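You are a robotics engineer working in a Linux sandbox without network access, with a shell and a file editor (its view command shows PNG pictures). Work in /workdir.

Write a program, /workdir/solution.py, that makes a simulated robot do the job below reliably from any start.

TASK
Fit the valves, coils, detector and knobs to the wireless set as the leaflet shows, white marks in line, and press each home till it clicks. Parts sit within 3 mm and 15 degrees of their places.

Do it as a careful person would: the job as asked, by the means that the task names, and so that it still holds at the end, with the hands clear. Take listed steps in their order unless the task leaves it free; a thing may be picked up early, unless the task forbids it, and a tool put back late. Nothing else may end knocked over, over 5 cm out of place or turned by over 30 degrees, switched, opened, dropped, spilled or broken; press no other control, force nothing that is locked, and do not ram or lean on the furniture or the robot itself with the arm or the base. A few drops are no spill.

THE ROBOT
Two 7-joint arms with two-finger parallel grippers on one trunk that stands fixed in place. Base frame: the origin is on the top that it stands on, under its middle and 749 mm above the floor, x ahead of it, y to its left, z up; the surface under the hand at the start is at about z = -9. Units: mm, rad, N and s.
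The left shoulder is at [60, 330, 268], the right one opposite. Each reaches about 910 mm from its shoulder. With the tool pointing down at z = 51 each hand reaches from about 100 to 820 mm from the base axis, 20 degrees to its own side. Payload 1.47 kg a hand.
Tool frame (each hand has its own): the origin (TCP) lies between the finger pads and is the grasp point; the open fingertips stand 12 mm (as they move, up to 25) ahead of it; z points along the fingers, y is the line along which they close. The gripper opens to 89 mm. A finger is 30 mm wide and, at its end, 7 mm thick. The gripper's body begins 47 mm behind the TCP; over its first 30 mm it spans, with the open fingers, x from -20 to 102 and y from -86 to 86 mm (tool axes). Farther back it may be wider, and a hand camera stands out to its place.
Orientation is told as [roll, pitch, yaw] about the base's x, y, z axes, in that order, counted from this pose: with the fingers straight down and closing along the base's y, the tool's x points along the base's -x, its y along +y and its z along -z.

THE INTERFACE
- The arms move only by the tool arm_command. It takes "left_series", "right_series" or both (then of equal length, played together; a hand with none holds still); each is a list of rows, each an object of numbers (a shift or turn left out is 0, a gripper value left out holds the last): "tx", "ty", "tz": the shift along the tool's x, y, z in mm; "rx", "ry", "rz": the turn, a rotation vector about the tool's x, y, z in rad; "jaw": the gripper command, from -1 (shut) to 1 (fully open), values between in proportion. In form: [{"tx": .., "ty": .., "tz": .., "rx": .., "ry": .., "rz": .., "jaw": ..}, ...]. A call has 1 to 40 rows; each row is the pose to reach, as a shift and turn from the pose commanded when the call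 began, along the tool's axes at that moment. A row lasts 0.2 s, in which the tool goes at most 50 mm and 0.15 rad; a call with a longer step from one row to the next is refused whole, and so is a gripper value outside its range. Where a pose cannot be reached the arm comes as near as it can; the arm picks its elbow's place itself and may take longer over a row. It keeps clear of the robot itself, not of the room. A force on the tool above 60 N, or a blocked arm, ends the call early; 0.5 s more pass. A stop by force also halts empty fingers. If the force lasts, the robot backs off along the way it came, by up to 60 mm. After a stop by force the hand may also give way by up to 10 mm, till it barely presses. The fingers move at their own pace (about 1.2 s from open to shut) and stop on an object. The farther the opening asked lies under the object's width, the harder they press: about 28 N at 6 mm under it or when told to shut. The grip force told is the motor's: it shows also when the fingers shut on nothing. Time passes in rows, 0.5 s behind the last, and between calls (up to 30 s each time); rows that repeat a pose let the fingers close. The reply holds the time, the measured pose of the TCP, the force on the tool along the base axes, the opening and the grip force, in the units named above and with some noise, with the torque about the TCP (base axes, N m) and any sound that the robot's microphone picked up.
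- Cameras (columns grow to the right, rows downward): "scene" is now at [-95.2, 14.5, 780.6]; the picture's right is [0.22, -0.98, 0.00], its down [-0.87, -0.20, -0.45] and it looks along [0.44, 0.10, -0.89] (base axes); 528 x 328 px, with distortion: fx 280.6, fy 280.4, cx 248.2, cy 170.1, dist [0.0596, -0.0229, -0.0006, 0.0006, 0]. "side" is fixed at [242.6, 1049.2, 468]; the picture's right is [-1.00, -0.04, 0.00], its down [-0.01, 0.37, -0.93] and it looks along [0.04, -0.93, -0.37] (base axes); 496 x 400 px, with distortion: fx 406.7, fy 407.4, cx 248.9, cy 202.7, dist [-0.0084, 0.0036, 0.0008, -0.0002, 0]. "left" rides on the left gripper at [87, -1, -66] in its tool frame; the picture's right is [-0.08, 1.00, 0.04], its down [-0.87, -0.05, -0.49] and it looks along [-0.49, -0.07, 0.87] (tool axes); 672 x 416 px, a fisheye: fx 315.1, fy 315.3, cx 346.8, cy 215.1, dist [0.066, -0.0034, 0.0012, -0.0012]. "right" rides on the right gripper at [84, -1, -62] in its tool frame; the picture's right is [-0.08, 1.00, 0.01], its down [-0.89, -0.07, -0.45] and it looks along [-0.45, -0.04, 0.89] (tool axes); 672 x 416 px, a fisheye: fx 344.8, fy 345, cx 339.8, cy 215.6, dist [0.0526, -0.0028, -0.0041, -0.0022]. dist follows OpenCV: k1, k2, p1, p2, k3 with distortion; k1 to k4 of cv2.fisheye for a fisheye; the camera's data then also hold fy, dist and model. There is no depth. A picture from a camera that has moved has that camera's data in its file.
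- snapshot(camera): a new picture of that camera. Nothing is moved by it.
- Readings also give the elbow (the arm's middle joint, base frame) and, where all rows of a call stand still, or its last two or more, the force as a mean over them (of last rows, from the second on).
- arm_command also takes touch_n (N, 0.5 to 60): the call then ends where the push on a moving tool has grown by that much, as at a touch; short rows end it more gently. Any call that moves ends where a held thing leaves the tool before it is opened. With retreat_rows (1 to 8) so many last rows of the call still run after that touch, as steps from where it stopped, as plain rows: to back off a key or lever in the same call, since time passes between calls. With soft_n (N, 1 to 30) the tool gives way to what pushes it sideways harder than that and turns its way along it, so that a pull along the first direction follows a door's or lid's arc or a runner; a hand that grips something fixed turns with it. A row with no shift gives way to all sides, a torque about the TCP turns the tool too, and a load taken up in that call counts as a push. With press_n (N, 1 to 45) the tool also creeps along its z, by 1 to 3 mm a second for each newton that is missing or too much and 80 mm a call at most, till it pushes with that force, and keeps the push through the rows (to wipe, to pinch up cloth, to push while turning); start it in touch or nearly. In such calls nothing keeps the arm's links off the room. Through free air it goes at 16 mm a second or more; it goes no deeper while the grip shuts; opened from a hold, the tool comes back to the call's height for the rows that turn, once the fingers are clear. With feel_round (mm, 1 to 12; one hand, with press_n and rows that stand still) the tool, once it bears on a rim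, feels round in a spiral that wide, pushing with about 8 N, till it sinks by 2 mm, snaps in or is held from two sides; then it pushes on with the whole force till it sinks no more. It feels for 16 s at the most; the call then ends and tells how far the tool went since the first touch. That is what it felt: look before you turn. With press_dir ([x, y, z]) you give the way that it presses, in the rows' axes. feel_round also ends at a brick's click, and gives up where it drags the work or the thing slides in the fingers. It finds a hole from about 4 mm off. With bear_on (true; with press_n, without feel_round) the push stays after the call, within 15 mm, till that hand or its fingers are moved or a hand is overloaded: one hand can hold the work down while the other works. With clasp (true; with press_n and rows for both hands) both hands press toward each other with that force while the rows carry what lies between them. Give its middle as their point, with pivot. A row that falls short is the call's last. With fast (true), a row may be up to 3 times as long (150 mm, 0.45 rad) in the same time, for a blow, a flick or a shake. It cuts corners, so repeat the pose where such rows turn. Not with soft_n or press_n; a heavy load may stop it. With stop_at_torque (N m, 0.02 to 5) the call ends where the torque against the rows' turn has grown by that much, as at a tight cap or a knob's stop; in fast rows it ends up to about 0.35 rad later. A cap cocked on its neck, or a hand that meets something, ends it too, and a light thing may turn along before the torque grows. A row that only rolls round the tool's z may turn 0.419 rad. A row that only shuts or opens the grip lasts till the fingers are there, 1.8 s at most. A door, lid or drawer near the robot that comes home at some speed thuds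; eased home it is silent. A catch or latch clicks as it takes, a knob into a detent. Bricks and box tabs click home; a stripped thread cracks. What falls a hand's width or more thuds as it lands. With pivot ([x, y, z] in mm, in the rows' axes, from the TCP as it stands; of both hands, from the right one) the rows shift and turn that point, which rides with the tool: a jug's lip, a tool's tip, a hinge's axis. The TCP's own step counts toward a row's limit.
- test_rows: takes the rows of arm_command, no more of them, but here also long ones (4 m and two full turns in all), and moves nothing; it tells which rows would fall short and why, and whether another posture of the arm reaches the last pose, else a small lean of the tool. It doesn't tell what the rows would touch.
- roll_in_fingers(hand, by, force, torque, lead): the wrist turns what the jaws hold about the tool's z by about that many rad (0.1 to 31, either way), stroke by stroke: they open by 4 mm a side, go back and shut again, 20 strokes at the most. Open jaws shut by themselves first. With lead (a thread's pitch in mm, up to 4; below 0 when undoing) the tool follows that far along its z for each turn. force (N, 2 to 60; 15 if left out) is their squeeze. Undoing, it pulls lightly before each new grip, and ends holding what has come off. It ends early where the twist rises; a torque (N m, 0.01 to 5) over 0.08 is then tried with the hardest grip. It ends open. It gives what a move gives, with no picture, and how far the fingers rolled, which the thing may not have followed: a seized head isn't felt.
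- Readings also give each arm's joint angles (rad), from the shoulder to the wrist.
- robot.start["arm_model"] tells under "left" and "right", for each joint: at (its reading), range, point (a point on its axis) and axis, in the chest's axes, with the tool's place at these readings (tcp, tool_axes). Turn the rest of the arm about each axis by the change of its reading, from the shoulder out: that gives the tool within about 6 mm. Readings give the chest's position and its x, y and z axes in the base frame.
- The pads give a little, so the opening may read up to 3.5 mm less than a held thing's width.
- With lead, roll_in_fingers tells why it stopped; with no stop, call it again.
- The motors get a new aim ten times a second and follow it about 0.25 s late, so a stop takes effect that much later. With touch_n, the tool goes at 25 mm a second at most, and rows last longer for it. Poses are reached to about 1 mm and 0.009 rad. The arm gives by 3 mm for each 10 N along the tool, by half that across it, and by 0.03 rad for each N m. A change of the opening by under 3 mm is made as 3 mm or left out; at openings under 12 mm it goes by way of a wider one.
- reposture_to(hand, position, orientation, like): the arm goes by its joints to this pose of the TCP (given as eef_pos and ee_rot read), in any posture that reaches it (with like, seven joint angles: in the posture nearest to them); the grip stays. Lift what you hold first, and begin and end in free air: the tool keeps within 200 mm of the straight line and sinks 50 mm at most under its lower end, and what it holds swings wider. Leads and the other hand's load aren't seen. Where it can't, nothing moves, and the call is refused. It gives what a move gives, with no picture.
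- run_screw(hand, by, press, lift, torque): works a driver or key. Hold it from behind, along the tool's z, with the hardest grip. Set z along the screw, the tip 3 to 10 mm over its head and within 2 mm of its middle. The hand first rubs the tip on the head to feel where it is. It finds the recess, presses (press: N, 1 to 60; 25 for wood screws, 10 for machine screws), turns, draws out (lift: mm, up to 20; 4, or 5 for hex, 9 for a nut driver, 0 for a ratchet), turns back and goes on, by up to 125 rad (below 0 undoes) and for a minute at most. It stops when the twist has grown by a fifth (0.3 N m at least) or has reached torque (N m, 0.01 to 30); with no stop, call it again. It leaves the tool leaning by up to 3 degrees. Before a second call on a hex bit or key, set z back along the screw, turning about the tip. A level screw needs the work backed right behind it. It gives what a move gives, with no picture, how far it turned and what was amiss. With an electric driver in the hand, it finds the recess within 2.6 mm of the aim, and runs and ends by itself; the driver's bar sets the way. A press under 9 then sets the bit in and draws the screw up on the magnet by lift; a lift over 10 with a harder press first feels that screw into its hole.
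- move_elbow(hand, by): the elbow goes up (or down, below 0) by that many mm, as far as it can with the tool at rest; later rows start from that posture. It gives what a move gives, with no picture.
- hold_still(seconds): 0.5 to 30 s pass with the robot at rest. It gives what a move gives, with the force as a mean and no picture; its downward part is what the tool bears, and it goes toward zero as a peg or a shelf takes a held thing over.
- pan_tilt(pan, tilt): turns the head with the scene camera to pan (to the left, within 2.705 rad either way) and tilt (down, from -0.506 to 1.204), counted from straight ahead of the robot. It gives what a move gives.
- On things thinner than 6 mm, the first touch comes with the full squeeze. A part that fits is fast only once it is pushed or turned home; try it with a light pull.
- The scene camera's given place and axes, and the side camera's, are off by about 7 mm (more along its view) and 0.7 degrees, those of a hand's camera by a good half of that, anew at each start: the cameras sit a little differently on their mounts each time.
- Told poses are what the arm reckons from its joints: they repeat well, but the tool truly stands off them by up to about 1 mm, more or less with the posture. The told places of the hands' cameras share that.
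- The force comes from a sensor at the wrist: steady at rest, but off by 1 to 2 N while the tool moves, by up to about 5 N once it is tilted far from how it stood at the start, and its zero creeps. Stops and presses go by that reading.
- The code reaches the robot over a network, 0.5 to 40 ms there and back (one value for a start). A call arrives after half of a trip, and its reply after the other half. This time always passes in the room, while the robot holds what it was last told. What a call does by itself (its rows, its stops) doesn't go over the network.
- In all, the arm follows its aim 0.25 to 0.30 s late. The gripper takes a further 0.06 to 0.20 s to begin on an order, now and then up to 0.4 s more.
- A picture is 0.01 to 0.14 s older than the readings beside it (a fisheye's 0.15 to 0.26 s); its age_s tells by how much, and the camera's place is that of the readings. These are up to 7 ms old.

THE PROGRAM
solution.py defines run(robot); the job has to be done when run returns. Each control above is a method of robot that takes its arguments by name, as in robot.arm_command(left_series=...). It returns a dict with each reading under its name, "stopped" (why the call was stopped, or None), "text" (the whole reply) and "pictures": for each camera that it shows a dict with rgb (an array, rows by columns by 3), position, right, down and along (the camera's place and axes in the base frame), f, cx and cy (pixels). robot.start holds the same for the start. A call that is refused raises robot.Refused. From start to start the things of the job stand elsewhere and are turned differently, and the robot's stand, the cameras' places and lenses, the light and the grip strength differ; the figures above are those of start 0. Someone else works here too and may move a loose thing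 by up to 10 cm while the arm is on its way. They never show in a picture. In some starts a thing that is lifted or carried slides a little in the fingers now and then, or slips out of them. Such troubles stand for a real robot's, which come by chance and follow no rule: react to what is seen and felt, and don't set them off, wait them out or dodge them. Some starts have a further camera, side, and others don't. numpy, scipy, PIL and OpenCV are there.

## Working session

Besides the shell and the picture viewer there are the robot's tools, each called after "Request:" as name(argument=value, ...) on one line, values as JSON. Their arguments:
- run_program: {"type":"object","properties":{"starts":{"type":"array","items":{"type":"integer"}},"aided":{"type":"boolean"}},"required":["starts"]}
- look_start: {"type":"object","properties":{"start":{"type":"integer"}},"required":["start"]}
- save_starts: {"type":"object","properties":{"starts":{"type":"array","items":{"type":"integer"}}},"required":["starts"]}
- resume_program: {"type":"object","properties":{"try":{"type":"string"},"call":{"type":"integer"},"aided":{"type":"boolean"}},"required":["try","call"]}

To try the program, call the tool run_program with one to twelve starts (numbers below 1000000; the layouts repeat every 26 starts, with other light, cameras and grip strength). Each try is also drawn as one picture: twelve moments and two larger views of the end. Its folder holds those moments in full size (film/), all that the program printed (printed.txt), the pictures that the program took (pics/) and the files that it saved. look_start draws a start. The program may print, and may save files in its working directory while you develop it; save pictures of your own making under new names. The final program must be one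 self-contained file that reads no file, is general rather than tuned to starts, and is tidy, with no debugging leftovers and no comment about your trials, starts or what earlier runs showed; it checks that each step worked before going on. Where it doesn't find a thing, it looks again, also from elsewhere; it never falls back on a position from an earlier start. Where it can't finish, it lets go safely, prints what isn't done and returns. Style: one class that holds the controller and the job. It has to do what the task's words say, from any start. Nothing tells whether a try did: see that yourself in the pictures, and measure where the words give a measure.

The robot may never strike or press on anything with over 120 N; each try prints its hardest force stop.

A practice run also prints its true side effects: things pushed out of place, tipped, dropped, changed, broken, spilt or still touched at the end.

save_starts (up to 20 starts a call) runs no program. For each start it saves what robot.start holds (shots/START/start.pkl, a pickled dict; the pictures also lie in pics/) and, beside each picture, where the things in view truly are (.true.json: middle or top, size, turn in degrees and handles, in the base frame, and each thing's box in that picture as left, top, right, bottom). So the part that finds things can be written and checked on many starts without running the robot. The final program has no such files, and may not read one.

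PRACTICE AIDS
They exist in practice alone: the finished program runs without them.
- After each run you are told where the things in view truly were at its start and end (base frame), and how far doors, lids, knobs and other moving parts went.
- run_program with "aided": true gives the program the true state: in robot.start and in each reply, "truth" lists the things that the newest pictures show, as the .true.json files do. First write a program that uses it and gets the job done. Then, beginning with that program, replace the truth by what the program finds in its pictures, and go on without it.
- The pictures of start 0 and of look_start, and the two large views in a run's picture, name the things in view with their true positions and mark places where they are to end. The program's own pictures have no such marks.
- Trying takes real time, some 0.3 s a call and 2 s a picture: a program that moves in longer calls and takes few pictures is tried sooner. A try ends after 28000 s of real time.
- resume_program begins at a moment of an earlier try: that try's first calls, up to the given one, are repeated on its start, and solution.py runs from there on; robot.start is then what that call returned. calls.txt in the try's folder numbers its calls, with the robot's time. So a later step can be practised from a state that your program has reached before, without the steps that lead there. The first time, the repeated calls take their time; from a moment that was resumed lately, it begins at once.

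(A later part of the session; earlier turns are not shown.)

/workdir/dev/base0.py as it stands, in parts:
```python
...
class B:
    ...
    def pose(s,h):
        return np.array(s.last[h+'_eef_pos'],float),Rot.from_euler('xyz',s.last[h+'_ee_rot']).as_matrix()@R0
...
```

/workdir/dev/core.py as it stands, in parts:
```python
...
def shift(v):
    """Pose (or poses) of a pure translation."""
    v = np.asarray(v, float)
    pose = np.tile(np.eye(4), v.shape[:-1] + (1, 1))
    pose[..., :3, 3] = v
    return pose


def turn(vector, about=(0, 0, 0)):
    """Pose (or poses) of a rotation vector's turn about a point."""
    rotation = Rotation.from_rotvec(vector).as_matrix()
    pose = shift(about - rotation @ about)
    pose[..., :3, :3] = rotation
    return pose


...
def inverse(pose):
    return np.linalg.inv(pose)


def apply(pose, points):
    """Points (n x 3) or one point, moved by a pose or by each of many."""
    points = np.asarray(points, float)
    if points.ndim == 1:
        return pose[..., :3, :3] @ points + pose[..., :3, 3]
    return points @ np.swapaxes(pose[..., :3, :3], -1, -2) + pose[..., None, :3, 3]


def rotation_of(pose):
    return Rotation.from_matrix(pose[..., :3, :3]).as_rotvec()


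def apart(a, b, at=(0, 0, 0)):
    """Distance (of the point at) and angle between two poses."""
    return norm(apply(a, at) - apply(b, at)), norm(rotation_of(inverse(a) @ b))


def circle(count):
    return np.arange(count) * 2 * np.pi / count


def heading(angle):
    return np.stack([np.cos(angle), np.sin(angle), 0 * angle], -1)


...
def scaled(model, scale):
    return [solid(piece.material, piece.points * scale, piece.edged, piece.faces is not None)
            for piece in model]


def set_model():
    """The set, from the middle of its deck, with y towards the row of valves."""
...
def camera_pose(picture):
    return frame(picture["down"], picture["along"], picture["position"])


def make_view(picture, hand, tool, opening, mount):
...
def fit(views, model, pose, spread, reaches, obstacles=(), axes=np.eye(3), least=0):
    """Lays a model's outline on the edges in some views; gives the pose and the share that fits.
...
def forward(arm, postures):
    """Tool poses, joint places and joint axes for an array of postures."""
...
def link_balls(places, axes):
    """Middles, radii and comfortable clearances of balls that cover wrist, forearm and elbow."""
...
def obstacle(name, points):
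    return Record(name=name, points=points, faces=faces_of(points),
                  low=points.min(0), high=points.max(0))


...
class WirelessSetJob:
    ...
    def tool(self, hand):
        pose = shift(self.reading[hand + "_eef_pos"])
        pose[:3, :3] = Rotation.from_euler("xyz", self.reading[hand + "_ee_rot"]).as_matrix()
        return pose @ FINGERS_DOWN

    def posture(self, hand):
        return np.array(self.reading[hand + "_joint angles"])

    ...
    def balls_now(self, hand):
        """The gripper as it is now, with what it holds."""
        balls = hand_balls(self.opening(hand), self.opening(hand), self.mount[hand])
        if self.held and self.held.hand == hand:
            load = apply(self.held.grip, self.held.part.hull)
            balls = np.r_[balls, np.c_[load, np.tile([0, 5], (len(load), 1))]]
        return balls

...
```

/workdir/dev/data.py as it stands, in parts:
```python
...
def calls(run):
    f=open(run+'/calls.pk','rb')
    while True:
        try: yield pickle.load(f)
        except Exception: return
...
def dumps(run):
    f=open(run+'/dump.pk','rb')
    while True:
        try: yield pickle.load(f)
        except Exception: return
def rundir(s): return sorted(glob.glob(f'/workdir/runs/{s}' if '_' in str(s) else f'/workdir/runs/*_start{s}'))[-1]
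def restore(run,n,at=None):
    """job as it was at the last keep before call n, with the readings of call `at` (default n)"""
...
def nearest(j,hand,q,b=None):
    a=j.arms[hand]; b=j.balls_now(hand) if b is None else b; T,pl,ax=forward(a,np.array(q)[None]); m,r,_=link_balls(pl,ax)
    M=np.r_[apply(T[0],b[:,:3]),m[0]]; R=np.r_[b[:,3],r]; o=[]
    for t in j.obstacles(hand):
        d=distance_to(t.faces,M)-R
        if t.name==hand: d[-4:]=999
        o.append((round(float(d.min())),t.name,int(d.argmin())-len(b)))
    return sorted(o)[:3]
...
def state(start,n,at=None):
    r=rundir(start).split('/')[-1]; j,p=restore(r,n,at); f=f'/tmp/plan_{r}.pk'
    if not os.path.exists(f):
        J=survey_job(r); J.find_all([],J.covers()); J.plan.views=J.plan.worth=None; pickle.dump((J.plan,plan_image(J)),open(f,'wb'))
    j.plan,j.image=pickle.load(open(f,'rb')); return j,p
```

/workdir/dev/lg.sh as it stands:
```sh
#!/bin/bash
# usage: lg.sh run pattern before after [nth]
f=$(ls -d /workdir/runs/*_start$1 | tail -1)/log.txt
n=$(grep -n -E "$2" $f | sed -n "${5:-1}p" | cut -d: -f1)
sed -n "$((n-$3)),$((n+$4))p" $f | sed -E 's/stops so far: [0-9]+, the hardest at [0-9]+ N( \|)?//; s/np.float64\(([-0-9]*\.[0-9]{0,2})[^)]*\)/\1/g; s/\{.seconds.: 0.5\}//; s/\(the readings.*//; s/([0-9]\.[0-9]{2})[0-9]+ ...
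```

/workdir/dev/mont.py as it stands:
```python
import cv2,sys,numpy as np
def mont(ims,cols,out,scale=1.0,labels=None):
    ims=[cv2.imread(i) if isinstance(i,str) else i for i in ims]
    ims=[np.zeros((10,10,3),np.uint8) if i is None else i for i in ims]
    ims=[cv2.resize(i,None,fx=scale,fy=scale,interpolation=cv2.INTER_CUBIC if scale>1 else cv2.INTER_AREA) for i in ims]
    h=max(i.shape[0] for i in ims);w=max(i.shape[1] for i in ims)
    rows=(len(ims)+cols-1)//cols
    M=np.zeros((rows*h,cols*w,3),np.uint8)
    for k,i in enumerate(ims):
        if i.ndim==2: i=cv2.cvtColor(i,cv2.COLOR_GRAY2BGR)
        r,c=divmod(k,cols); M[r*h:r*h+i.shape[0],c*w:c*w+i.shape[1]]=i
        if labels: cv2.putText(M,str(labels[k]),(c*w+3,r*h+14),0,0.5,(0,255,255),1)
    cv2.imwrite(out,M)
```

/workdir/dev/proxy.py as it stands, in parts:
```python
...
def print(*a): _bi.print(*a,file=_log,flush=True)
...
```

```bash
cd /workdir/dev; cat proxy.py x_run.py; sed -n 110,300p ../src/e_motion.py
```

```text
import pickle as _pk, time as _tm, sys as _sys, builtins as _bi, traceback as _tb
np.set_printoptions(precision=2,suppress=True,linewidth=200)
_log=open('log.txt','w')
def print(*a): _bi.print(*a,file=_log,flush=True)
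def say(*a): _bi.print(*a); print(*a)
class Proxy:
    def __init__(s,r,verbose=True):
        s._r=r; s.start=r.start; s.Refused=r.Refused; s._f=open('calls.pk','wb'); s.n=0; s.v=verbose; s.truth={}; s._put('start',{},r.start); s._cpu=_tm.process_time(); s.t0=_tm.time()
    def _put(s,n,kw,r):
        if isinstance(r,dict):
            if r.get('pictures'): s.last_truth=r.get('truth') or []
            for t in r.get('truth') or []:
                k=t['name']
                if k=='tuning knob' and k in s.truth and np.linalg.norm(np.subtract(s.truth[k]['centre'],t['centre']))>25: k+='2'
                s.truth[k]=t
            r=dict(r); r['pictures']={c:dict(p,rgb=cv2.imencode('.png',p['rgb'])[1]) for c,p in r.get('pictures',{}).items()}
        _pk.dump((n,kw,r),s._f); s._f.flush()
    def __getattr__(s,n):
        def f(**kw):
            cpu=_tm.process_time()-s._cpu; s.n+=1; assert s.n<1800 and _tm.process_time()<600,'too long'
            names=[x.name for x in _tb.extract_stack()]; names=names[len(names)-names[::-1].index('run'):]
            who='/'.join([x for x in names if x not in('call','f','picture')][-3:])
            try: r=getattr(s._r,n)(**kw)
            except s.Refused as e:
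                s._put(n,kw,str(e)); print(f'  #{s.n} {who} REFUSED {e}'); s._cpu=_tm.process_time(); raise
            s._put(n,kw,r)
            h=kw.get('hand') or ('left' if 'left_series' in kw else 'right' if 'right_series' in kw else s.__dict__.get('h','left')); s.h=h
            o={k:v for k,v in kw.items() if not k.endswith('series') and k not in('hand','position','orientation','like','press_dir')}
            if n=='test_rows':
                if 'short' in r['text']: print(f'  #{s.n} {who}',r['text'][:300])
            elif n=='snapshot': print(f'  #{s.n} {who} snap {kw["camera"]}'+(f' cpu {cpu:.1f}' if cpu>.5 else ''))
            elif s.v:
                ex=[l for l in r['text'].splitlines() if not l.startswith(('left_','right_','time_s','chest','head pan','left joints','right joints'))]
                print(f"  #{s.n} {who} {h[0]} t{r['time_s']} p{r[h+'_eef_pos']} F{r[h+'_contact_force']} w{r[h+'_gripper_width']} g{r[h+'_gripper_force']} {o or ''} {' | '.join(ex)[:300]}"+(f' cpu {cpu:.1f}' if cpu>.5 else ''))
            s._cpu=_tm.process_time()
            return r
        return f
_dump=open('dump.pk','wb')
def dump(tag,view,part,*a): _pk.dump((tag,_P.n,view.hand,view.tool,view.camera,part.name,*a),_dump); _dump.flush()
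def keep(job,part):
    st={k:v for k,v in job.__dict__.items() if k in('aim','mount','told_mount','table','scale','deck','top','mishaps','furniture')}
    st['reading']={k:v for k,v in job.reading.items() if k not in('pictures','truth')}
    st['parts']=[dict(pose=p.pose,fitted=p.fitted,moves=p.moves,misses=p.misses) for p in job.parts]
    _pk.dump(('keep',_P.n,[p is part for p in job.parts].index(True),st),_dump); _dump.flush()
def off(part,pose):
    T=[t for k,t in _P.truth.items() if k.startswith(part.name)]
    if not T: return ''
    m=apply(pose,part.middle); t=min(T,key=lambda t:norm(m-t['centre']))
    return f"OFF {m-t['centre']} yaw {(np.degrees(np.arctan2(pose[1,0],pose[0,0]))-t['yaw']+180)%360-180:.1f} tilt {t.get('tilt')}"
def verdict(j):
    _P.snapshot(camera='scene'); T=_P.last_truth
    S=[t for t in T if t['name']=='wireless set']
    if not S: return
    s=S[0]['size'][0]/350; D=shift([*S[0]['centre'][:2],S[0]['foot_top_z'][0]+66.5*s])@turn(deg(S[0]['yaw'])*Z); o=[]; ok=True
    for p in j.parts:
        m=apply(D@p.seat,p.middle); t=min([t for t in T if t['name']==p.name],key=lambda t:norm(m-t['centre']),default=None)
        if not t: o.append('?'); continue
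        a=(t['yaw']-S[0]['yaw']+180)%360-180; d=norm(m-t['centre']); ok&=d<4 and (abs(a)<13 or not p.marked)
        o.append(f'{d:.0f}'+(f'/{a:.0f}' if p.marked else ''))
    say('VERDICT','OK' if ok else 'FAIL',*o)
def run(robot):
    global _P
    _P=Proxy(robot); j=WirelessSetJob(_P)
    try: j.run(); verdict(j)
    except Exception: say(_tb.format_exc()[-900:])
    say('real',round(_tm.time()-_P.t0),'cpu',round(_tm.process_time()))
        """A cost for how near the links come to things; infinite where they would touch."""
        middles, radii, comfort = link_balls(*forward(self.arms[hand], postures)[1:])
        cost = crowding(middles, radii, comfort, [thing for thing in obstacles if thing.name != hand], margin)
        return np.where((middles[..., 2] - radii).min(1) < self.table + 10, np.inf, cost)

    def posture_cost(self, hand, postures):
        """A cost for awkward postures; infinite where the arm would meet itself or reach backward."""
        arm = self.arms[hand]
        tool, places, axes = forward(arm, postures)
        middles, radii, _ = link_balls(places, axes)
        wrist, camera = places[:, 5], (tool @ self.mount[hand])[:, None, :3, 3]
        from_column = norm((wrist - arm.points[0])[:, :2])
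        room = np.minimum(postures - arm.limits[0], arm.limits[1] - postures)
        cost = 2 * (np.clip(1 - room / 0.2, 0, 1) ** 2).sum(1)
        cost += 3 * np.clip([-0.7, 0.9, 0.4] - postures[:, 1::2], 0, 0.8).sum(1)
        cost += 0.3 * postures[:, 2] ** 2 + 0.1 * postures[:, 4] ** 2
        cost += 15 * np.maximum(postures[:, 3] - 2.9, 0)
        cost += np.clip([170 - from_column, 50 - wrist[:, 0]], 0, None).sum(0) / 20
        for failed_hand, failed in self.mishaps:
            cost += 5 * (failed_hand == hand) * np.exp(-(norm(postures - failed) / 0.5) ** 2)
        cramped = (from_column < 125) | (wrist[:, 0] < -20) | (postures[:, 3] > 3.08)
        return np.where(cramped | ((norm(middles - camera) - radii).min(1) < 25), np.inf, cost)

    def arm_cost(self, hand, postures, obstacles, margin=1.0):
        return self.link_cost(hand, postures, obstacles, margin) + self.posture_cost(hand, postures)

    def reach(self, hand, poses, balls, obstacles, above=0.0, margin=1.0):
        """For each pose a cost, and the posture that high above it from which to go down."""
        cost = self.hand_cost(poses, balls, obstacles, margin)
        postures = np.zeros((len(poses), 7))
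        free = np.flatnonzero(np.isfinite(cost))
        if len(free):
            arm, tries = self.arms[hand], 3
            low = np.repeat(poses[free], tries, 0)
            found, good = solve_arm(arm, low, stock_seeds(arm, poses[free], tries), 10, 6)
            extra = np.where(good, self.arm_cost(hand, found, obstacles, margin), np.inf)
            best = extra.reshape(-1, tries).argmin(1) + tries * np.arange(len(free))
            found, extra = found[best], extra[best]
            if above:
                high = self.lifted(poses[free], above)
                found, good = solve_arm(arm, high, found, 4)
                extra = np.maximum(extra, self.arm_cost(hand, found, obstacles, margin))
                extra[~good] = np.inf
                extra += 3 * np.isinf(self.hand_cost(shift(2 * RUNG * Z) @ high, balls, obstacles, margin))
                cost[free] = np.maximum(cost[free], self.hand_cost(high, balls, obstacles, margin))
            cost[free] += extra
            postures[free] = found
        return cost, postures

    def balls_for(self, hand, part):
        """The gripper as it closes on a part or lets it go."""
        return hand_balls(part.grips.width + 2 * PLAY, part.grips.width, self.mount[hand])

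    def balls_now(self, hand):
        """The gripper as it is now, with what it holds."""
        balls = hand_balls(self.opening(hand), self.opening(hand), self.mount[hand])
        if self.held and self.held.hand == hand:
            load = apply(self.held.grip, self.held.part.hull)
            balls = np.r_[balls, np.c_[load, np.tile([0, 5], (len(load), 1))]]
        return balls

    # ------------------------------------------------------------ travelling

    def way_is_free(self, hand, a, b, balls, obstacles, least):
        """Whether the arm keeps so far clear between two postures, and farther away from its ends."""
        postures = np.linspace(a, b, int(max(abs(b - a) * [40, 40, 30, 30, 20, 20, 8])) + 3)
        poses = forward(self.arms[hand], postures)[0]
        gone = norm(postures[:, None] - [a, b]).min(1)
        margin = np.minimum(least + 70 * gone, 38)
        return (poses[:, 2, 3].max() < 580 and poses[:, 0, 3].min() > poses[[0, -1], 0, 3].min(initial=0) - 30
                and np.isfinite(self.hand_cost(poses, balls, obstacles, margin)).all()
                and np.isfinite(self.link_cost(hand, postures, obstacles, margin / 2)).all()
                and np.isfinite(self.posture_cost(hand, postures))[gone > 0.2].all())

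    def ladder(self, hand, posture, balls, obstacles):
        """A posture and those straight above it, as far as the tool is free to rise."""
        arm, rungs = self.arms[hand], [posture]
        pose = forward(arm, posture[None])[0]
        while len(rungs) < 8 and pose[0, 2, 3] < 480:
            pose = self.lifted(pose, RUNG)
            found, good = solve_arm(arm, pose, rungs[-1:], 5)
            cost = self.hand_cost(pose, balls, obstacles, -2) + self.link_cost(hand, found, obstacles, -6)
            if not good[0] or np.isinf(cost[0]):
                break
            rungs.append(found[0])
        return rungs

    def routes(self, hand, goal):
        """Yields free routes to a posture, each as a height to rise and postures to pass."""
        arm, balls, ends = self.arms[hand], self.balls_now(hand), (self.posture(hand), goal)
        tools, *joints = forward(arm, np.array(ends))
        gripper, links = (apply(tools, balls[:, :3]), balls[:, 3]), link_balls(*joints)[:2]
        obstacles = [slimmed(thing, *gripper) for thing in self.obstacles(hand)]
        obstacles = [thing if thing.name == hand else slimmed(thing, *links) for thing in obstacles]
        ladders = [self.ladder(hand, end, balls, obstacles) for end in ends]
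        for least in 14, 0:
            trees = [[(RUNG * i, [rung]) for i, rung in enumerate(ladder)] for ladder in ladders]
            pairs = sorted(itertools.product(*trees), key=lambda pair: pair[0][0] + pair[1][0])
            for (rise, a), (_, b) in pairs:
                if self.way_is_free(hand, a[0], b[0], balls, obstacles, least):
                    yield rise, b
            for spread in np.linspace(0.03, 0.5, 300):
                (rise, a), (drop, b) = (tree[self.random.integers(len(tree))] for tree in trees)
                via = a[-1] + self.random.random() * (b[-1] - a[-1])
                via[0] -= self.random.random() * max(via[0], 0)
                via[1:6] += self.random.random() * self.random.integers(2, size=5) * (PARKED - via)[1:6]
                via = np.clip(via + self.random.normal(0, spread, 7), *(arm.limits + [[0.1], [-0.1]]))
                if (not self.way_is_free(hand, via, via, balls, obstacles, 30)
                        or self.posture_cost(hand, via[None])[0] > 2 + 10 * spread):
                    continue
                from_a, from_b = (self.way_is_free(hand, end[-1], via, balls, obstacles, least)
                                  for end in (a, b))
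                if from_a and from_b:
                    yield rise, a[1:] + [via] + b[::-1]
                trees[0] += [(rise, a + [via])] * bool(from_a and len(a) < 10 * spread)
                trees[1] += [(drop, b + [via])] * bool(from_b and len(b) < 10 * spread)

    def glide(self, hand, goal):
        """Leads the tool along the way that it takes when the joints go evenly to a posture."""
        start = self.posture(hand)
        poses = forward(self.arms[hand], np.linspace(start, goal, int(abs(goal - start).sum() / 0.04) + 2))[0]
        for stretch in np.array_split(poses, len(poses) // 40 + 1):
            if "short by" in self.robot.test_rows(**self.series(hand, stretch))["text"]:
                return None
            stopped = self.follow(hand, stretch)
            if stopped:
                return stopped
        return None

    def swing(self, hand, goal):
        """Goes to a posture in hops in which the tool goes nearly straight; tells if it got there."""
        postures = np.linspace(self.posture(hand), goal, 13)
        poses = forward(self.arms[hand], postures)[0]
        path = poses[:, :3, 3]
        bulge = norm(path - np.linspace(path[0], path[-1], 13)).max()
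        if bulge > 110 or path[:, 2].min() < path[[0, -1], 2].min() - 30:
            if not self.swing(hand, postures[6]):
                return False
        try:
            stopped = self.call("reposture_to", hand=hand, position=path[-1].tolist(), like=goal.tolist(),
                                orientation=roll_pitch_yaw(poses[-1] @ FINGERS_DOWN).tolist())
        except self.robot.Refused:
            stopped = self.glide(hand, goal)
        self.aim[hand] = self.tool(hand)
        if stopped:
            raise RuntimeError(f"the {hand} arm {stopped}")
        return apart(self.tool(hand), poses[-1], 100 * X)[0] < 10

    def travel(self, hand, goal):
        """Brings an arm to a posture through free air."""
        if abs(goal - PARKED)[:6].max() > 0:
            self.park(OTHER[hand])
        pose = forward(self.arms[hand], goal[None])[0][0]
        for failures in range(4):
            height, postures = next(itertools.islice(self.routes(hand, goal), 2 * failures, None), (0, []))
            if not postures:
                break
            if height:
                self.rise(hand, height)
            if all(self.swing(hand, posture) for posture in postures):
                if postures[-1] is not goal:
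                    self.move(hand, pose, step=25)
                if apart(self.tool(hand), pose)[0] < 8:
                    self.dead_ends = 0
                    return
                break
        self.mishaps.append((hand, goal))
        self.dead_ends += 1
        if self.dead_ends > 20:
            raise TimeoutError(f"the {hand} arm is stuck")
        raise RuntimeError(f"the {hand} arm finds no way to its goal")

    def park(self, hand):
        now = self.posture(hand)
        if abs(now - PARKED)[:6].max() > 0.35:
            self.travel(hand, np.r_[PARKED[:6], np.clip(now[6], -2.8, 2.8)])

    def viewpoints(self, hand, target, ways, distance, rolls=circle(8)):
        """Costs and postures for seeing a target along each way, the picture turned by each roll."""
        ways, downs = np.repeat(unit(ways), len(rolls), 0), np.tile(heading(rolls), (len(ways), 1))
        cameras = frame(downs, ways, target - distance * ways) @ turn(deg(-8) * X)
        cost, postures = self.reach(hand, cameras @ inverse(self.mount[hand]), self.balls_now(hand),
                                    self.obstacles(hand), margin=15)
        for thing in self.obstacles(hand):
            if distance_to(thing.faces, target) > 5:
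                cost[hidden_by(thing.faces, target, cameras[:, :3, 3])] = np.inf
        return cost + 0.4 * abs(postures - self.posture(hand)).max(1), postures
```

```bash
cd /workdir/dev; W=260 ./lg.sh 427 "PRESS crystal detector False" 16 8; echo; W=260 ./lg.sh 297 "PRESS crystal detector" 16 3; ls ../runs | awk -F'start' '$2%26==11' | tr '\n' ' '
```

```text
  #259 deliver/insert/look r t405.8 p[492.8, 101.6, 131.8] F[-0.4, -0.8, -0.1] w37.6 g27.3  
  #260 deliver/insert/look snap right
in hand 0.69  0.94
grip [-0.    0.05 -0.  ] [ 0.  0. -0.] OFF [-0.42  1.29  1.2 ] yaw -0.0 tilt 0
deck 0.70 [ 0.86 -0.18  0.03]
  #261 line_up/move/follow r t408.0 p[495.3, 102.2, 122.9] F[-0.2, -1.0, -0.6] w37.6 g27.1   cpu 0.8
  #262 line_up/move/follow r t409.0 p[494.2, 102.3, 123.9] F[-0.5, -0.8, -0.2] w37.6 g27.2  
  #263 feel_in/move/follow r t410.7 p[494.3, 103.0, 121.0] F[-0.4, -0.6, 0.5] w37.6 g26.9 {'touch_n': 5} stopped in row 6 (right hand): TOUCH
probe [0. 0.] -1.5
  #264 rise/move/follow r t411.6 p[493.8, 102.4, 125.7] F[-0.5, -0.7, 0.0] w37.6 g27.3  
  #265 line_up/move/follow r t412.6 p[492.0, 102.9, 123.4] F[-0.5, -0.9, 0.1] w37.6 g26.9  
  #266 line_up/move/follow r t413.6 p[493.1, 102.6, 122.9] F[-0.1, -0.8, -0.3] w37.6 g27.5  
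  #267 line_up/move/follow r t414.6 p[492.1, 102.7, 123.9] F[-0.5, -0.7, -0.3] w37.6 g27.7  
  #268 feel_in/move/follow r t416.5 p[492.3, 102.8, 113.6] F[-0.2, -1.0, -0.1] w37.6 g27.9 {'touch_n': 5} 
probe [-1.62  0.5 ] 5.9
  #269 press/move/follow r t417.5 p[486.6, 106.1, 112.9] F[-5.6, -0.4, 0.7] w37.6 g27.2   stopped in row 3 (right hand): the force on the tool passed its limit at 60 N 
PRESS crystal detector False 0 5.4
  #270 press/move/follow r t418.2 p[486.6, 106.2, 112.9] F[-5.6, -0.6, 0.7] w37.6 g27.1  
  #271 insert/let_go/set_jaw r t419.8 p[486.4, 106.2, 112.9] F[-0.3, -0.8, 0.8] w46.4 g0.0  
  #272 rise/move/follow r t421.4 p[490.2, 104.5, 168.0] F[-0.4, -0.6, 0.3] w46.4 g0.2  
  #273 press_from_above/touch/set_jaw l t424.1 p[106.5, 720.1, 401.5] F[0.2, 0.1, -0.4] w0.0 g22.7  
  #274 rise/move/follow r t426.3 p[489.0, 105.4, 287.0] F[-0.2, -1.1, 0.5] w46.4 g0.2  
  #275 <genexpr>/swing/swing r t428.4 p[533.2, -519.3, 368.7] F[-0.6, -0.5, 0.8] w46.4 g0.0  
  #276 travel/<genexpr>/swing r t431.3 p[107.9, -720.5, 441.5] F[-0.4, 0.0, 0.4] w46.4 g0.1  
  #277 travel/move/follow r t432.2 p[106.9, -720.4, 403.1] F[-0.6, 0.0, 0.1] w46.4 g0.0  

  #312 press/move/follow r t466.1 p[479.6, 108.9, 111.7] F[-1.8, -1.3, 8.8] w37.6 g27.3  
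  #313 press/move/follow r t467.3 p[479.6, 109.0, 111.4] F[-2.7, -1.9, 10.5] w37.6 g27.5  
  #314 press/move/follow r t468.5 p[479.4, 109.1, 111.2] F[-2.3, -2.3, 13.2] w37.6 g27.5  
  #315 press/move/follow r t469.7 p[479.4, 109.0, 111.2] F[-1.9, -1.4, 14.3] w37.6 g27.5  
  #316 press/move/follow r t470.9 p[479.3, 109.1, 111.2] F[-3.2, -2.6, 17.5] w37.6 g27.6  
  #317 press/move/follow r t472.0 p[479.3, 109.1, 111.1] F[-3.8, -3.5, 19.1] w37.6 g27.3  
  #318 press/move/follow r t473.2 p[479.1, 109.0, 111.0] F[-2.5, -2.2, 21.3] w37.6 g27.1  
  #319 press/move/follow r t474.4 p[479.1, 109.1, 111.0] F[-3.1, -2.6, 22.9] w37.6 g26.8  
  #320 press/move/follow r t475.5 p[479.2, 109.0, 111.1] F[-2.6, -1.7, 23.9] w37.6 g27.5  
  #321 press/move/follow r t476.7 p[479.1, 109.0, 111.0] F[-2.1, -2.2, 26.6] w37.6 g27.8  
  #322 press/move/follow r t477.9 p[479.1, 109.0, 111.0] F[-2.9, -2.9, 28.2] w37.6 g27.6  
  #323 press/move/follow r t479.1 p[479.0, 108.9, 110.9] F[-3.2, -2.7, 30.9] w37.6 g27.6  
  #324 press/move/follow r t480.2 p[478.9, 108.9, 110.9] F[-2.2, -2.5, 32.0] w37.6 g27.2  
  #325 press/move/follow r t481.4 p[478.9, 108.8, 110.8] F[-2.5, -2.3, 34.3] w37.6 g27.5  
  #326 press/move/follow r t482.6 p[478.8, 108.8, 110.7] F[-3.1, -3.0, 36.1] w37.6 g27.1  
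  #327 press/move/follow r t483.8 p[478.4, 108.7, 109.7] F[-1.0, -0.9, 37.1] w37.6 g27.5  heard: snap | 
PRESS crystal detector [-1.13 -1.34 36.98] -0.51
  #328 press/move/follow r t485.7 p[478.5, 109.0, 109.7] F[0.8, 1.5, 1.5] w37.6 g27.1  
  #329 insert/let_go/set_jaw r t487.1 p[478.4, 108.6, 110.2] F[-0.1, 0.0, 0.5] w46.4 g0.1  
  #330 rise/move/follow r t488.7 p[478.3, 108.5, 165.2] F[-0.4, -0.3, 0.3] w46.4 g0.1  
009_start115 017_start193 024_start297 027_start427 
```

```bash
cd /workdir/dev; W=260 ./lg.sh 297 "passed its limit" 8 4; echo; grep -c "passed its limit" ../runs/02[2-7]_*/log.txt | grep -v ":0"; grep -h "passed its limit" ../runs/02[2-7]_*/log.txt | cut -c1-200; python3 - <<'E'
from data import *
for run,n in (('027_start427',269),):
    for i,(nm,kw,r) in enumerate(calls(rundir(run))):
        if n-2<=i<=n+1 and isinstance(r,dict): print(i,nm,kw if i==n else '',r['right_joint angles'],r['right_ee_rot'],r['right_moment'],r['right_elbow']); 
        if i==n: print(r['text'])
        if i>n+1: break
E
```

```text
  #253 deliver/insert/look r t395.9 p[490.6, 102.0, 130.9] F[-0.1, 0.1, 0.4] w37.6 g27.3  
  #254 deliver/insert/look snap right
in hand 0.81  1.06
grip [-0.02 -0.08 -0.02] [-0.  0.  0.] OFF [-0.3  -0.26 -0.03] yaw -0.3 tilt 0
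deck 0.70 [ 0.1  -0.19 -0.  ]
  #255 line_up/move/follow r t397.2 p[492.3, 102.5, 123.6] F[0.1, 0.0, 0.2] w37.6 g27.6  
  #256 line_up/move/follow r t398.2 p[491.1, 102.6, 123.3] F[0.2, 0.1, 0.2] w37.6 g27.7  
  #257 line_up/move/follow r t399.2 p[491.0, 101.3, 123.5] F[0.0, 0.0, 0.3] w37.6 g27.6  
  #258 feel_in/move/follow r t401.7 p[485.6, 107.0, 119.1] F[-3.6, 4.0, 2.9] w37.6 g27.6 {'touch_n': 5}  stopped in row 7 (right hand): the force on the tool passed its limit at 60 N 
probe [0. 0.] 0.4
  #259 rise/move/follow r t402.7 p[486.2, 104.9, 123.4] F[-1.0, 2.5, 1.2] w37.6 g27.3  
  #260 line_up/move/follow r t403.9 p[491.0, 99.8, 123.7] F[-1.5, 1.1, 2.6] w37.6 g27.5  
  #261 line_up/move/follow r t404.8 p[491.0, 100.2, 123.8] F[-1.0, -1.3, 3.5] w37.6 g27.5  

../runs/024_start297/log.txt:1
../runs/027_start419/log.txt:1
../runs/027_start427/log.txt:1
  #258 feel_in/move/follow r t401.7 p[485.6, 107.0, 119.1] F[-3.6, 4.0, 2.9] w37.6 g27.6 {'touch_n': 5} stops so far: 1, the hardest at 60 N | stopped in row 7 (right hand): the force on the tool pass
  #275 press/move/follow l t425.9 p[282.6, -152.9, 95.1] F[-1.5, 0.2, 0.6] w25.9 g22.7  heard: snap | stops so far: 1, the hardest at 60 N | stopped in row 2 (left hand): the force on the tool passed 
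  #269 press/move/follow r t417.5 p[486.6, 106.1, 112.9] F[-5.6, -0.4, 0.7] w37.6 g27.2  stops so far: 1, the hardest at 60 N | stopped in row 3 (right hand): the force on the tool passed its limit at
267 arm_command  [1.019, 0.487, -0.093, 1.803, -0.77, 0.798, -1.361] [0.003, -0.602, -0.302] [0.07, -0.06, 0.06] [160.1, -176.0, 503.1]
268 arm_command  [1.019, 0.504, -0.096, 1.806, -0.78, 0.782, -1.346] [0.003, -0.602, -0.302] [0.12, -0.01, 0.07] [162.1, -172.8, 499.1]
269 arm_command {'right_series': [{'tx': 0.8148169805798489, 'ty': -0.0439504284906036, 'tz': 1.2599937095058067, 'rx': 4.6388246600261646e-17, 'ry': 2.0823283352853412e-17, 'rz': -2.6618254635708824e-18}, {'tx': 0.8148169805798489, 'ty': -0.0439504284906036, 'tz': 1.2599937095058067, 'rx': 4.6388246600261646e-17, 'ry': 2.0823283352853412e-17, 'rz': -2.6618254635708824e-18}, {'tx': 0.8148169805798489, 'ty': -0.0439504284906036, 'tz': 1.2599937095058067, 'rx': 4.6388246600261646e-17, 'ry': 2.0823283352853412e-17, 'rz': -2.6618254635708824e-18}]} [1.018, 0.501, -0.086, 1.812, -0.77, 0.777, -1.354] [0.008, -0.588, -0.297] [0.11, 0.08, 0.04] [162.2, -173.8, 499.9]
time_s: 417.5
left_eef_pos: [108.4, 718.4, 401.3]
left_ee_rot: [0.009, 0.007, 2.555]
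left_contact_force: [0.3, 0.2, 0.0]
left_mean force: [0.21, 0.23, 0.0]
left_moment: [-0.03, 0.04, 0.0]
left_gripper_width: 31.6
left_gripper_force: 0.0
left_joint angles: [-1.443, -0.255, -0.003, 1.806, 0.0, 1.6, -2.033]
left_elbow: [56.8, 307.2, 565.0]
right_eef_pos: [486.6, 106.1, 112.9]
right_ee_rot: [0.008, -0.588, -0.297]
right_contact_force: [-5.6, -0.4, 0.7]
right_mean force: [-32.12, 1.47, 33.37]
right_moment: [0.11, 0.08, 0.04]
right_gripper_width: 37.6
right_gripper_force: 27.2
right_joint angles: [1.018, 0.501, -0.086, 1.812, -0.77, 0.777, -1.354]
right_elbow: [162.2, -173.8, 499.9]
right joints allow a turn about the tool's z of: [5.236, -1.745]
chest position: [0.1, -0.1, 268.0]
chest axes: [[1.0, 0.0, 0.0], [0.0, 1.0, 0.0], [0.0, 0.0, 1.0]]
head pan, tilt: [-0.178, 0.976]
stops so far: 1, the hardest at 60 N
stopped in row 3 (right hand): the force on the tool passed its limit at 60 N (the readings are from after the stop); the commanded pose is now the measured one
270 arm_command  [1.018, 0.501, -0.086, 1.812, -0.77, 0.777, -1.354] [0.009, -0.588, -0.295] [0.13, 0.08, 0.05] [162.2, -173.8, 499.9]
```

```bash
cd /workdir/dev; cat > tmp.py <<'E'
from data import *
j,p=state(427,268)
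print(nearest(j,'right',j.posture('right')))
for q in j.parts: print(q.name,apply(q.pose,q.middle),q.pose[2,2])
for f in j.furniture:
    if f.name!='set': print(f.name,f.points.min(0),f.points.max(0))
im=j.image.copy()
def px(p): return tuple(int(v) for v in ((700-p[1])/2,(900-p[0])/2))
b=j.balls_now('right'); M=apply(j.tool('right'),b[:,:3])
for m,r in zip(M,b[:,3]): cv2.circle(im,px(m),int(r/2),(0,0,255),1)
m,r,_=link_balls(*forward(j.arms['right'],j.posture('right')[None])[1:])
for a,c in zip(m[0],r): cv2.circle(im,px(a),int(c/2),(255,0,0),1)
cv2.imwrite('../v/a.png',cv2.resize(im,None,fx=1.5,fy=1.5))
E
OMP_NUM_THREADS=1 python3 tmp.py; ls ../runs/027_start427 ../runs/027_start427/film; tail -12 ../runs/027_start427/printed.txt | cut -c1-400
```

```text
[(14, 'set', -22), (23, 'set', -22), (24, 'set', -57)]
tuning knob [490.    33.99  73.87] 0.9999999999998629
tuning knob [458.56 -70.54  73.87] 0.9999999999998629
small knob [474.16 -18.24  73.49] 0.9999999999998629
crystal detector [ 869.68 -220.41    7.1 ] -8.506024954631535e-07
purple coil [670.42 -73.63   6.66] -0.02094141603449488
orange coil [ 555.21 -245.95    6.89] -0.020945328114981062
red valve [239.98 102.16  14.63] 0.052337105340133694
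yellow valve [ 243.18 -184.75   14.63] 0.05233836641730493
green valve [ 371.88 -184.33   14.63] 0.0523354917156449
blue valve [ 126.98 -142.76   14.63] 0.05233604133794316
leaflet [ 189.84 -539.48   -1.37] [ 636.07 -287.6   298.63]
block [ 129.98 -127.57   -1.38] [296.82  37.93   9.91]
block [ 674.01 -273.6    -1.38] [ 784.4  -117.43   17.44]
../runs/027_start427:
calls.pk
calls.txt
dump.pk
film
film.png
log.txt
pics
printed.txt
solution.py

../runs/027_start427/film:
00_0s.png
01_35s.png
02_57s.png
03_97s.png
04_168s.png
05_240s.png
06_300s.png
07_417s.png
08_576s.png
09_753s.png
10_837s.png
11_953s.png
  File "solution.py", line 2025, in run
    try: j.run(); verdict(j)
         ~~~~~^^
  File "solution.py", line 1948, in run
    self.fit_part(part)
    ~~~~~~~~~~~~~^^^^^^
  File "solution.py", line 1930, in fit_part
    assert self.troubles < 14, "stuck"  # DEV
           ^^^^^^^^^^^^^^^^^^
AssertionError: stuck

real 1514 cpu 204
```

View /workdir/v/a.png

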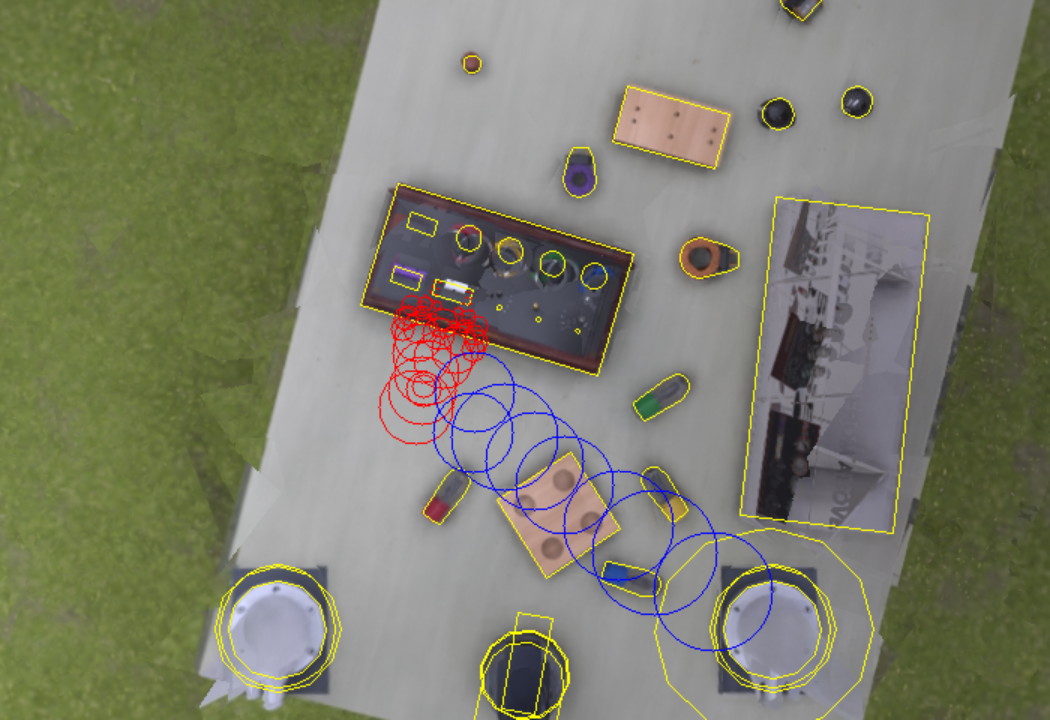

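View /workdir/runs/027_start427/film/07_417s.png

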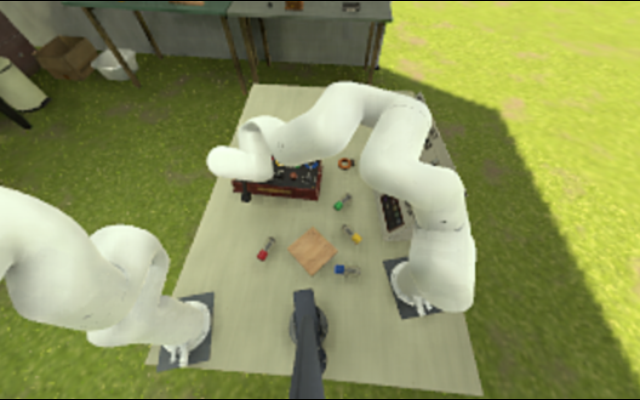

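```bash
cd /workdir/dev; cat > tset.py <<'E'
from data import *
import re
def cases(run):
    r=run.split('/')[-1]; L=open(run+'/log.txt').read().splitlines(); ns=[]; n=0
    for l in L:
        m=re.match(r'  #(\d+) .*snap',l)
        if m: n=int(m.group(1))
        if l.startswith('deck'): ns.append(n)
    G={d[1]:d for d in dumps(run) if d[0]=='grip'}; K=[d for d in dumps(run) if d[0]=='keep']; j,p=restore(r,ns[0])
    for i,(nm,kw,rr) in enumerate(calls(run)):
        if isinstance(rr,dict) and 'left_eef_pos' in rr: last=rr
        if i in ns:
            k=[d for d in K if d[1]<=i][-1]; s=dict(k[3]); P=s.pop('parts'); j.__dict__.update(s)
            for p,q in zip(j.parts,P): p.__dict__.update(q)
            h=kw['camera']; pic=dict(rr['pictures'][h]); pic['rgb']=cv2.imdecode(pic['rgb'],1)
            v=make_view(pic,h,camera_pose(pic)@inverse(j.told_mount[h]),last[h+'_gripper_width'],j.mount[h]); p=j.parts[k[2]]
            covers=[t for t in j.covers() if t.name!='set']+[obstacle('load',apply(G[i][7],p.hull))]
            yield i,j,p,v,covers,G[i][8]
def one(run):
    rng=np.random.default_rng(0); o=[]
    for i,j,p,v,covers,deck in cases(run):
        M=scaled(set_model(),j.scale); D,s0=fit([v],M,deck,(3,3,.05,1e-5,1e-5,.01),(5,3,2),covers,least=50)
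        if len(sys.argv)>1:
            o.append((i,p.name,round(s0,2),*[(round(s,2),(d-deck)[:2,3].round(),round(np.degrees(rotation_of(d@inverse(deck))[2]),1)) for d,s in (fit([v],M,deck,sp,(18,12,8,5,3,2),covers,least=50) for sp in ((3,3,.05,1e-5,1e-5,.01),(8,8,.05,1e-5,1e-5,.04)))]))
            continue
        if s0<.62: o.append((s0,)+(np.nan,)*8); continue
        a=rng.uniform(0,6.3); G=shift(rng.uniform(4,16)*heading(np.array(a)))@turn(rng.normal(0,.04)*Z,D[:3,3])@D; row=[s0]
        for sp,re_ in (((3,3,.05,1e-5,1e-5,.01),(18,12,8,5,3,2)),((8,8,.05,1e-5,1e-5,.04),(18,12,8,5,3,2)),((8,8,.05,1e-5,1e-5,.04),(18,18,12,12,8,5,3,2)),((8,8,.05,1e-5,1e-5,.04),(27,18,18,12,12,8,5,3,2))):
            d,s=fit([v],M,G,sp,re_,covers,least=50); row+=[s,apart(d,D,p.seat[:3,3])[0]]
        o.append(row)
    return o
if __name__=='__main__':
    if len(sys.argv)>1:
        for l in one(rundir(sys.argv[1])): print(*l)
    else:
        A=np.array(sum(Pool(2).map(one,sorted(glob.glob('/workdir/runs/027_*'))),[])); np.save('/tmp/A.npy',A)
        print(len(A),np.sort(A[:,0])[:30]); A=A[np.isfinite(A[:,1])]
        for k in range(4):
            s,e=A[:,1+2*k],A[:,2+2*k]; print('good',((s>.62)&(e<1.5)).sum(),'acc wrong',np.sort(e[(s>.62)&(e>=1.5)]),'rej',np.sort(s[s<=.62])[::-1][:14],(s<=.62).sum())
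E
OMP_NUM_THREADS=1 python3 tset.py 427; time OMP_NUM_THREADS=1 python3 tset.py
```

```text
110 tuning knob 0.87 (np.float64(0.87), array([1., 0.]), np.float64(-0.0)) (np.float64(0.87), array([1., 0.]), np.float64(-0.0))
113 tuning knob 0.87 (np.float64(0.87), array([ 0., -0.]), np.float64(-0.0)) (np.float64(0.87), array([ 0., -0.]), np.float64(-0.0))
153 tuning knob 0.88 (np.float64(0.88), array([-1.,  0.]), np.float64(0.1)) (np.float64(0.88), array([-1.,  0.]), np.float64(0.1))
156 tuning knob 0.88 (np.float64(0.88), array([-0., -0.]), np.float64(0.0)) (np.float64(0.88), array([-0., -0.]), np.float64(0.0))
199 small knob 0.87 (np.float64(0.87), array([1., 0.]), np.float64(-0.2)) (np.float64(0.87), array([1., 0.]), np.float64(-0.2))
202 small knob 0.86 (np.float64(0.86), array([0., 0.]), np.float64(0.0)) (np.float64(0.86), array([0., 0.]), np.float64(0.0))
257 crystal detector 0.71 (np.float64(0.71), array([1., 0.]), np.float64(-0.2)) (np.float64(0.71), array([1., 0.]), np.float64(-0.2))
260 crystal detector 0.7 (np.float64(0.7), array([ 1., -0.]), np.float64(-0.1)) (np.float64(0.69), array([ 1., -0.]), np.float64(-0.1))
314 purple coil 0.49 (np.float64(0.57), array([-8.,  4.]), np.float64(-0.7)) (np.float64(0.57), array([-8.,  4.]), np.float64(-0.8))
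317 purple coil 0.35 (np.float64(0.27), array([-7.,  5.]), np.float64(0.7)) (np.float64(0.27), array([-10.,   5.]), np.float64(-0.5))
385 purple coil 0.14 (np.float64(0.77), array([-10.,   3.]), np.float64(-0.3)) (np.float64(0.78), array([-11.,   3.]), np.float64(-0.3))
388 purple coil 0.77 (np.float64(0.76), array([-0.,  0.]), np.float64(-0.1)) (np.float64(0.77), array([-0.,  0.]), np.float64(-0.1))
448 purple coil 0.82 (np.float64(0.82), array([0., 0.]), np.float64(-0.1)) (np.float64(0.82), array([0., 0.]), np.float64(-0.1))
451 purple coil 0.66 (np.float64(0.66), array([ 0., -0.]), np.float64(0.0)) (np.float64(0.66), array([ 0., -0.]), np.float64(0.0))
236 [0.14 0.35 0.39 0.44 0.49 0.5  0.5  0.51 0.53 0.55 0.55 0.55 0.59 0.6  0.62 0.63 0.63 0.63 0.63 0.64 0.64 0.64 0.64 0.64 0.64 0.65 0.65 0.66 0.66 0.66]
good 135 acc wrong [] rej [0.62 0.61 0.61 0.6  0.56 0.49 0.47 0.43 0.43 0.42 0.42 0.39 0.39 0.38] 86
good 166 acc wrong [] rej [0.5  0.47 0.46 0.41 0.4  0.37 0.35 0.31 0.29 0.29 0.29 0.28 0.28 0.24] 55
good 193 acc wrong [] rej [0.51 0.41 0.35 0.29 0.29 0.26 0.26 0.22 0.22 0.22 0.21 0.21 0.2  0.2 ] 28
good 216 acc wrong [] rej [0.52 0.25 0.19 0.14 0.1 ] 5
real	1m11.084s
user	2m7.821s
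sys	0m1.674s
```

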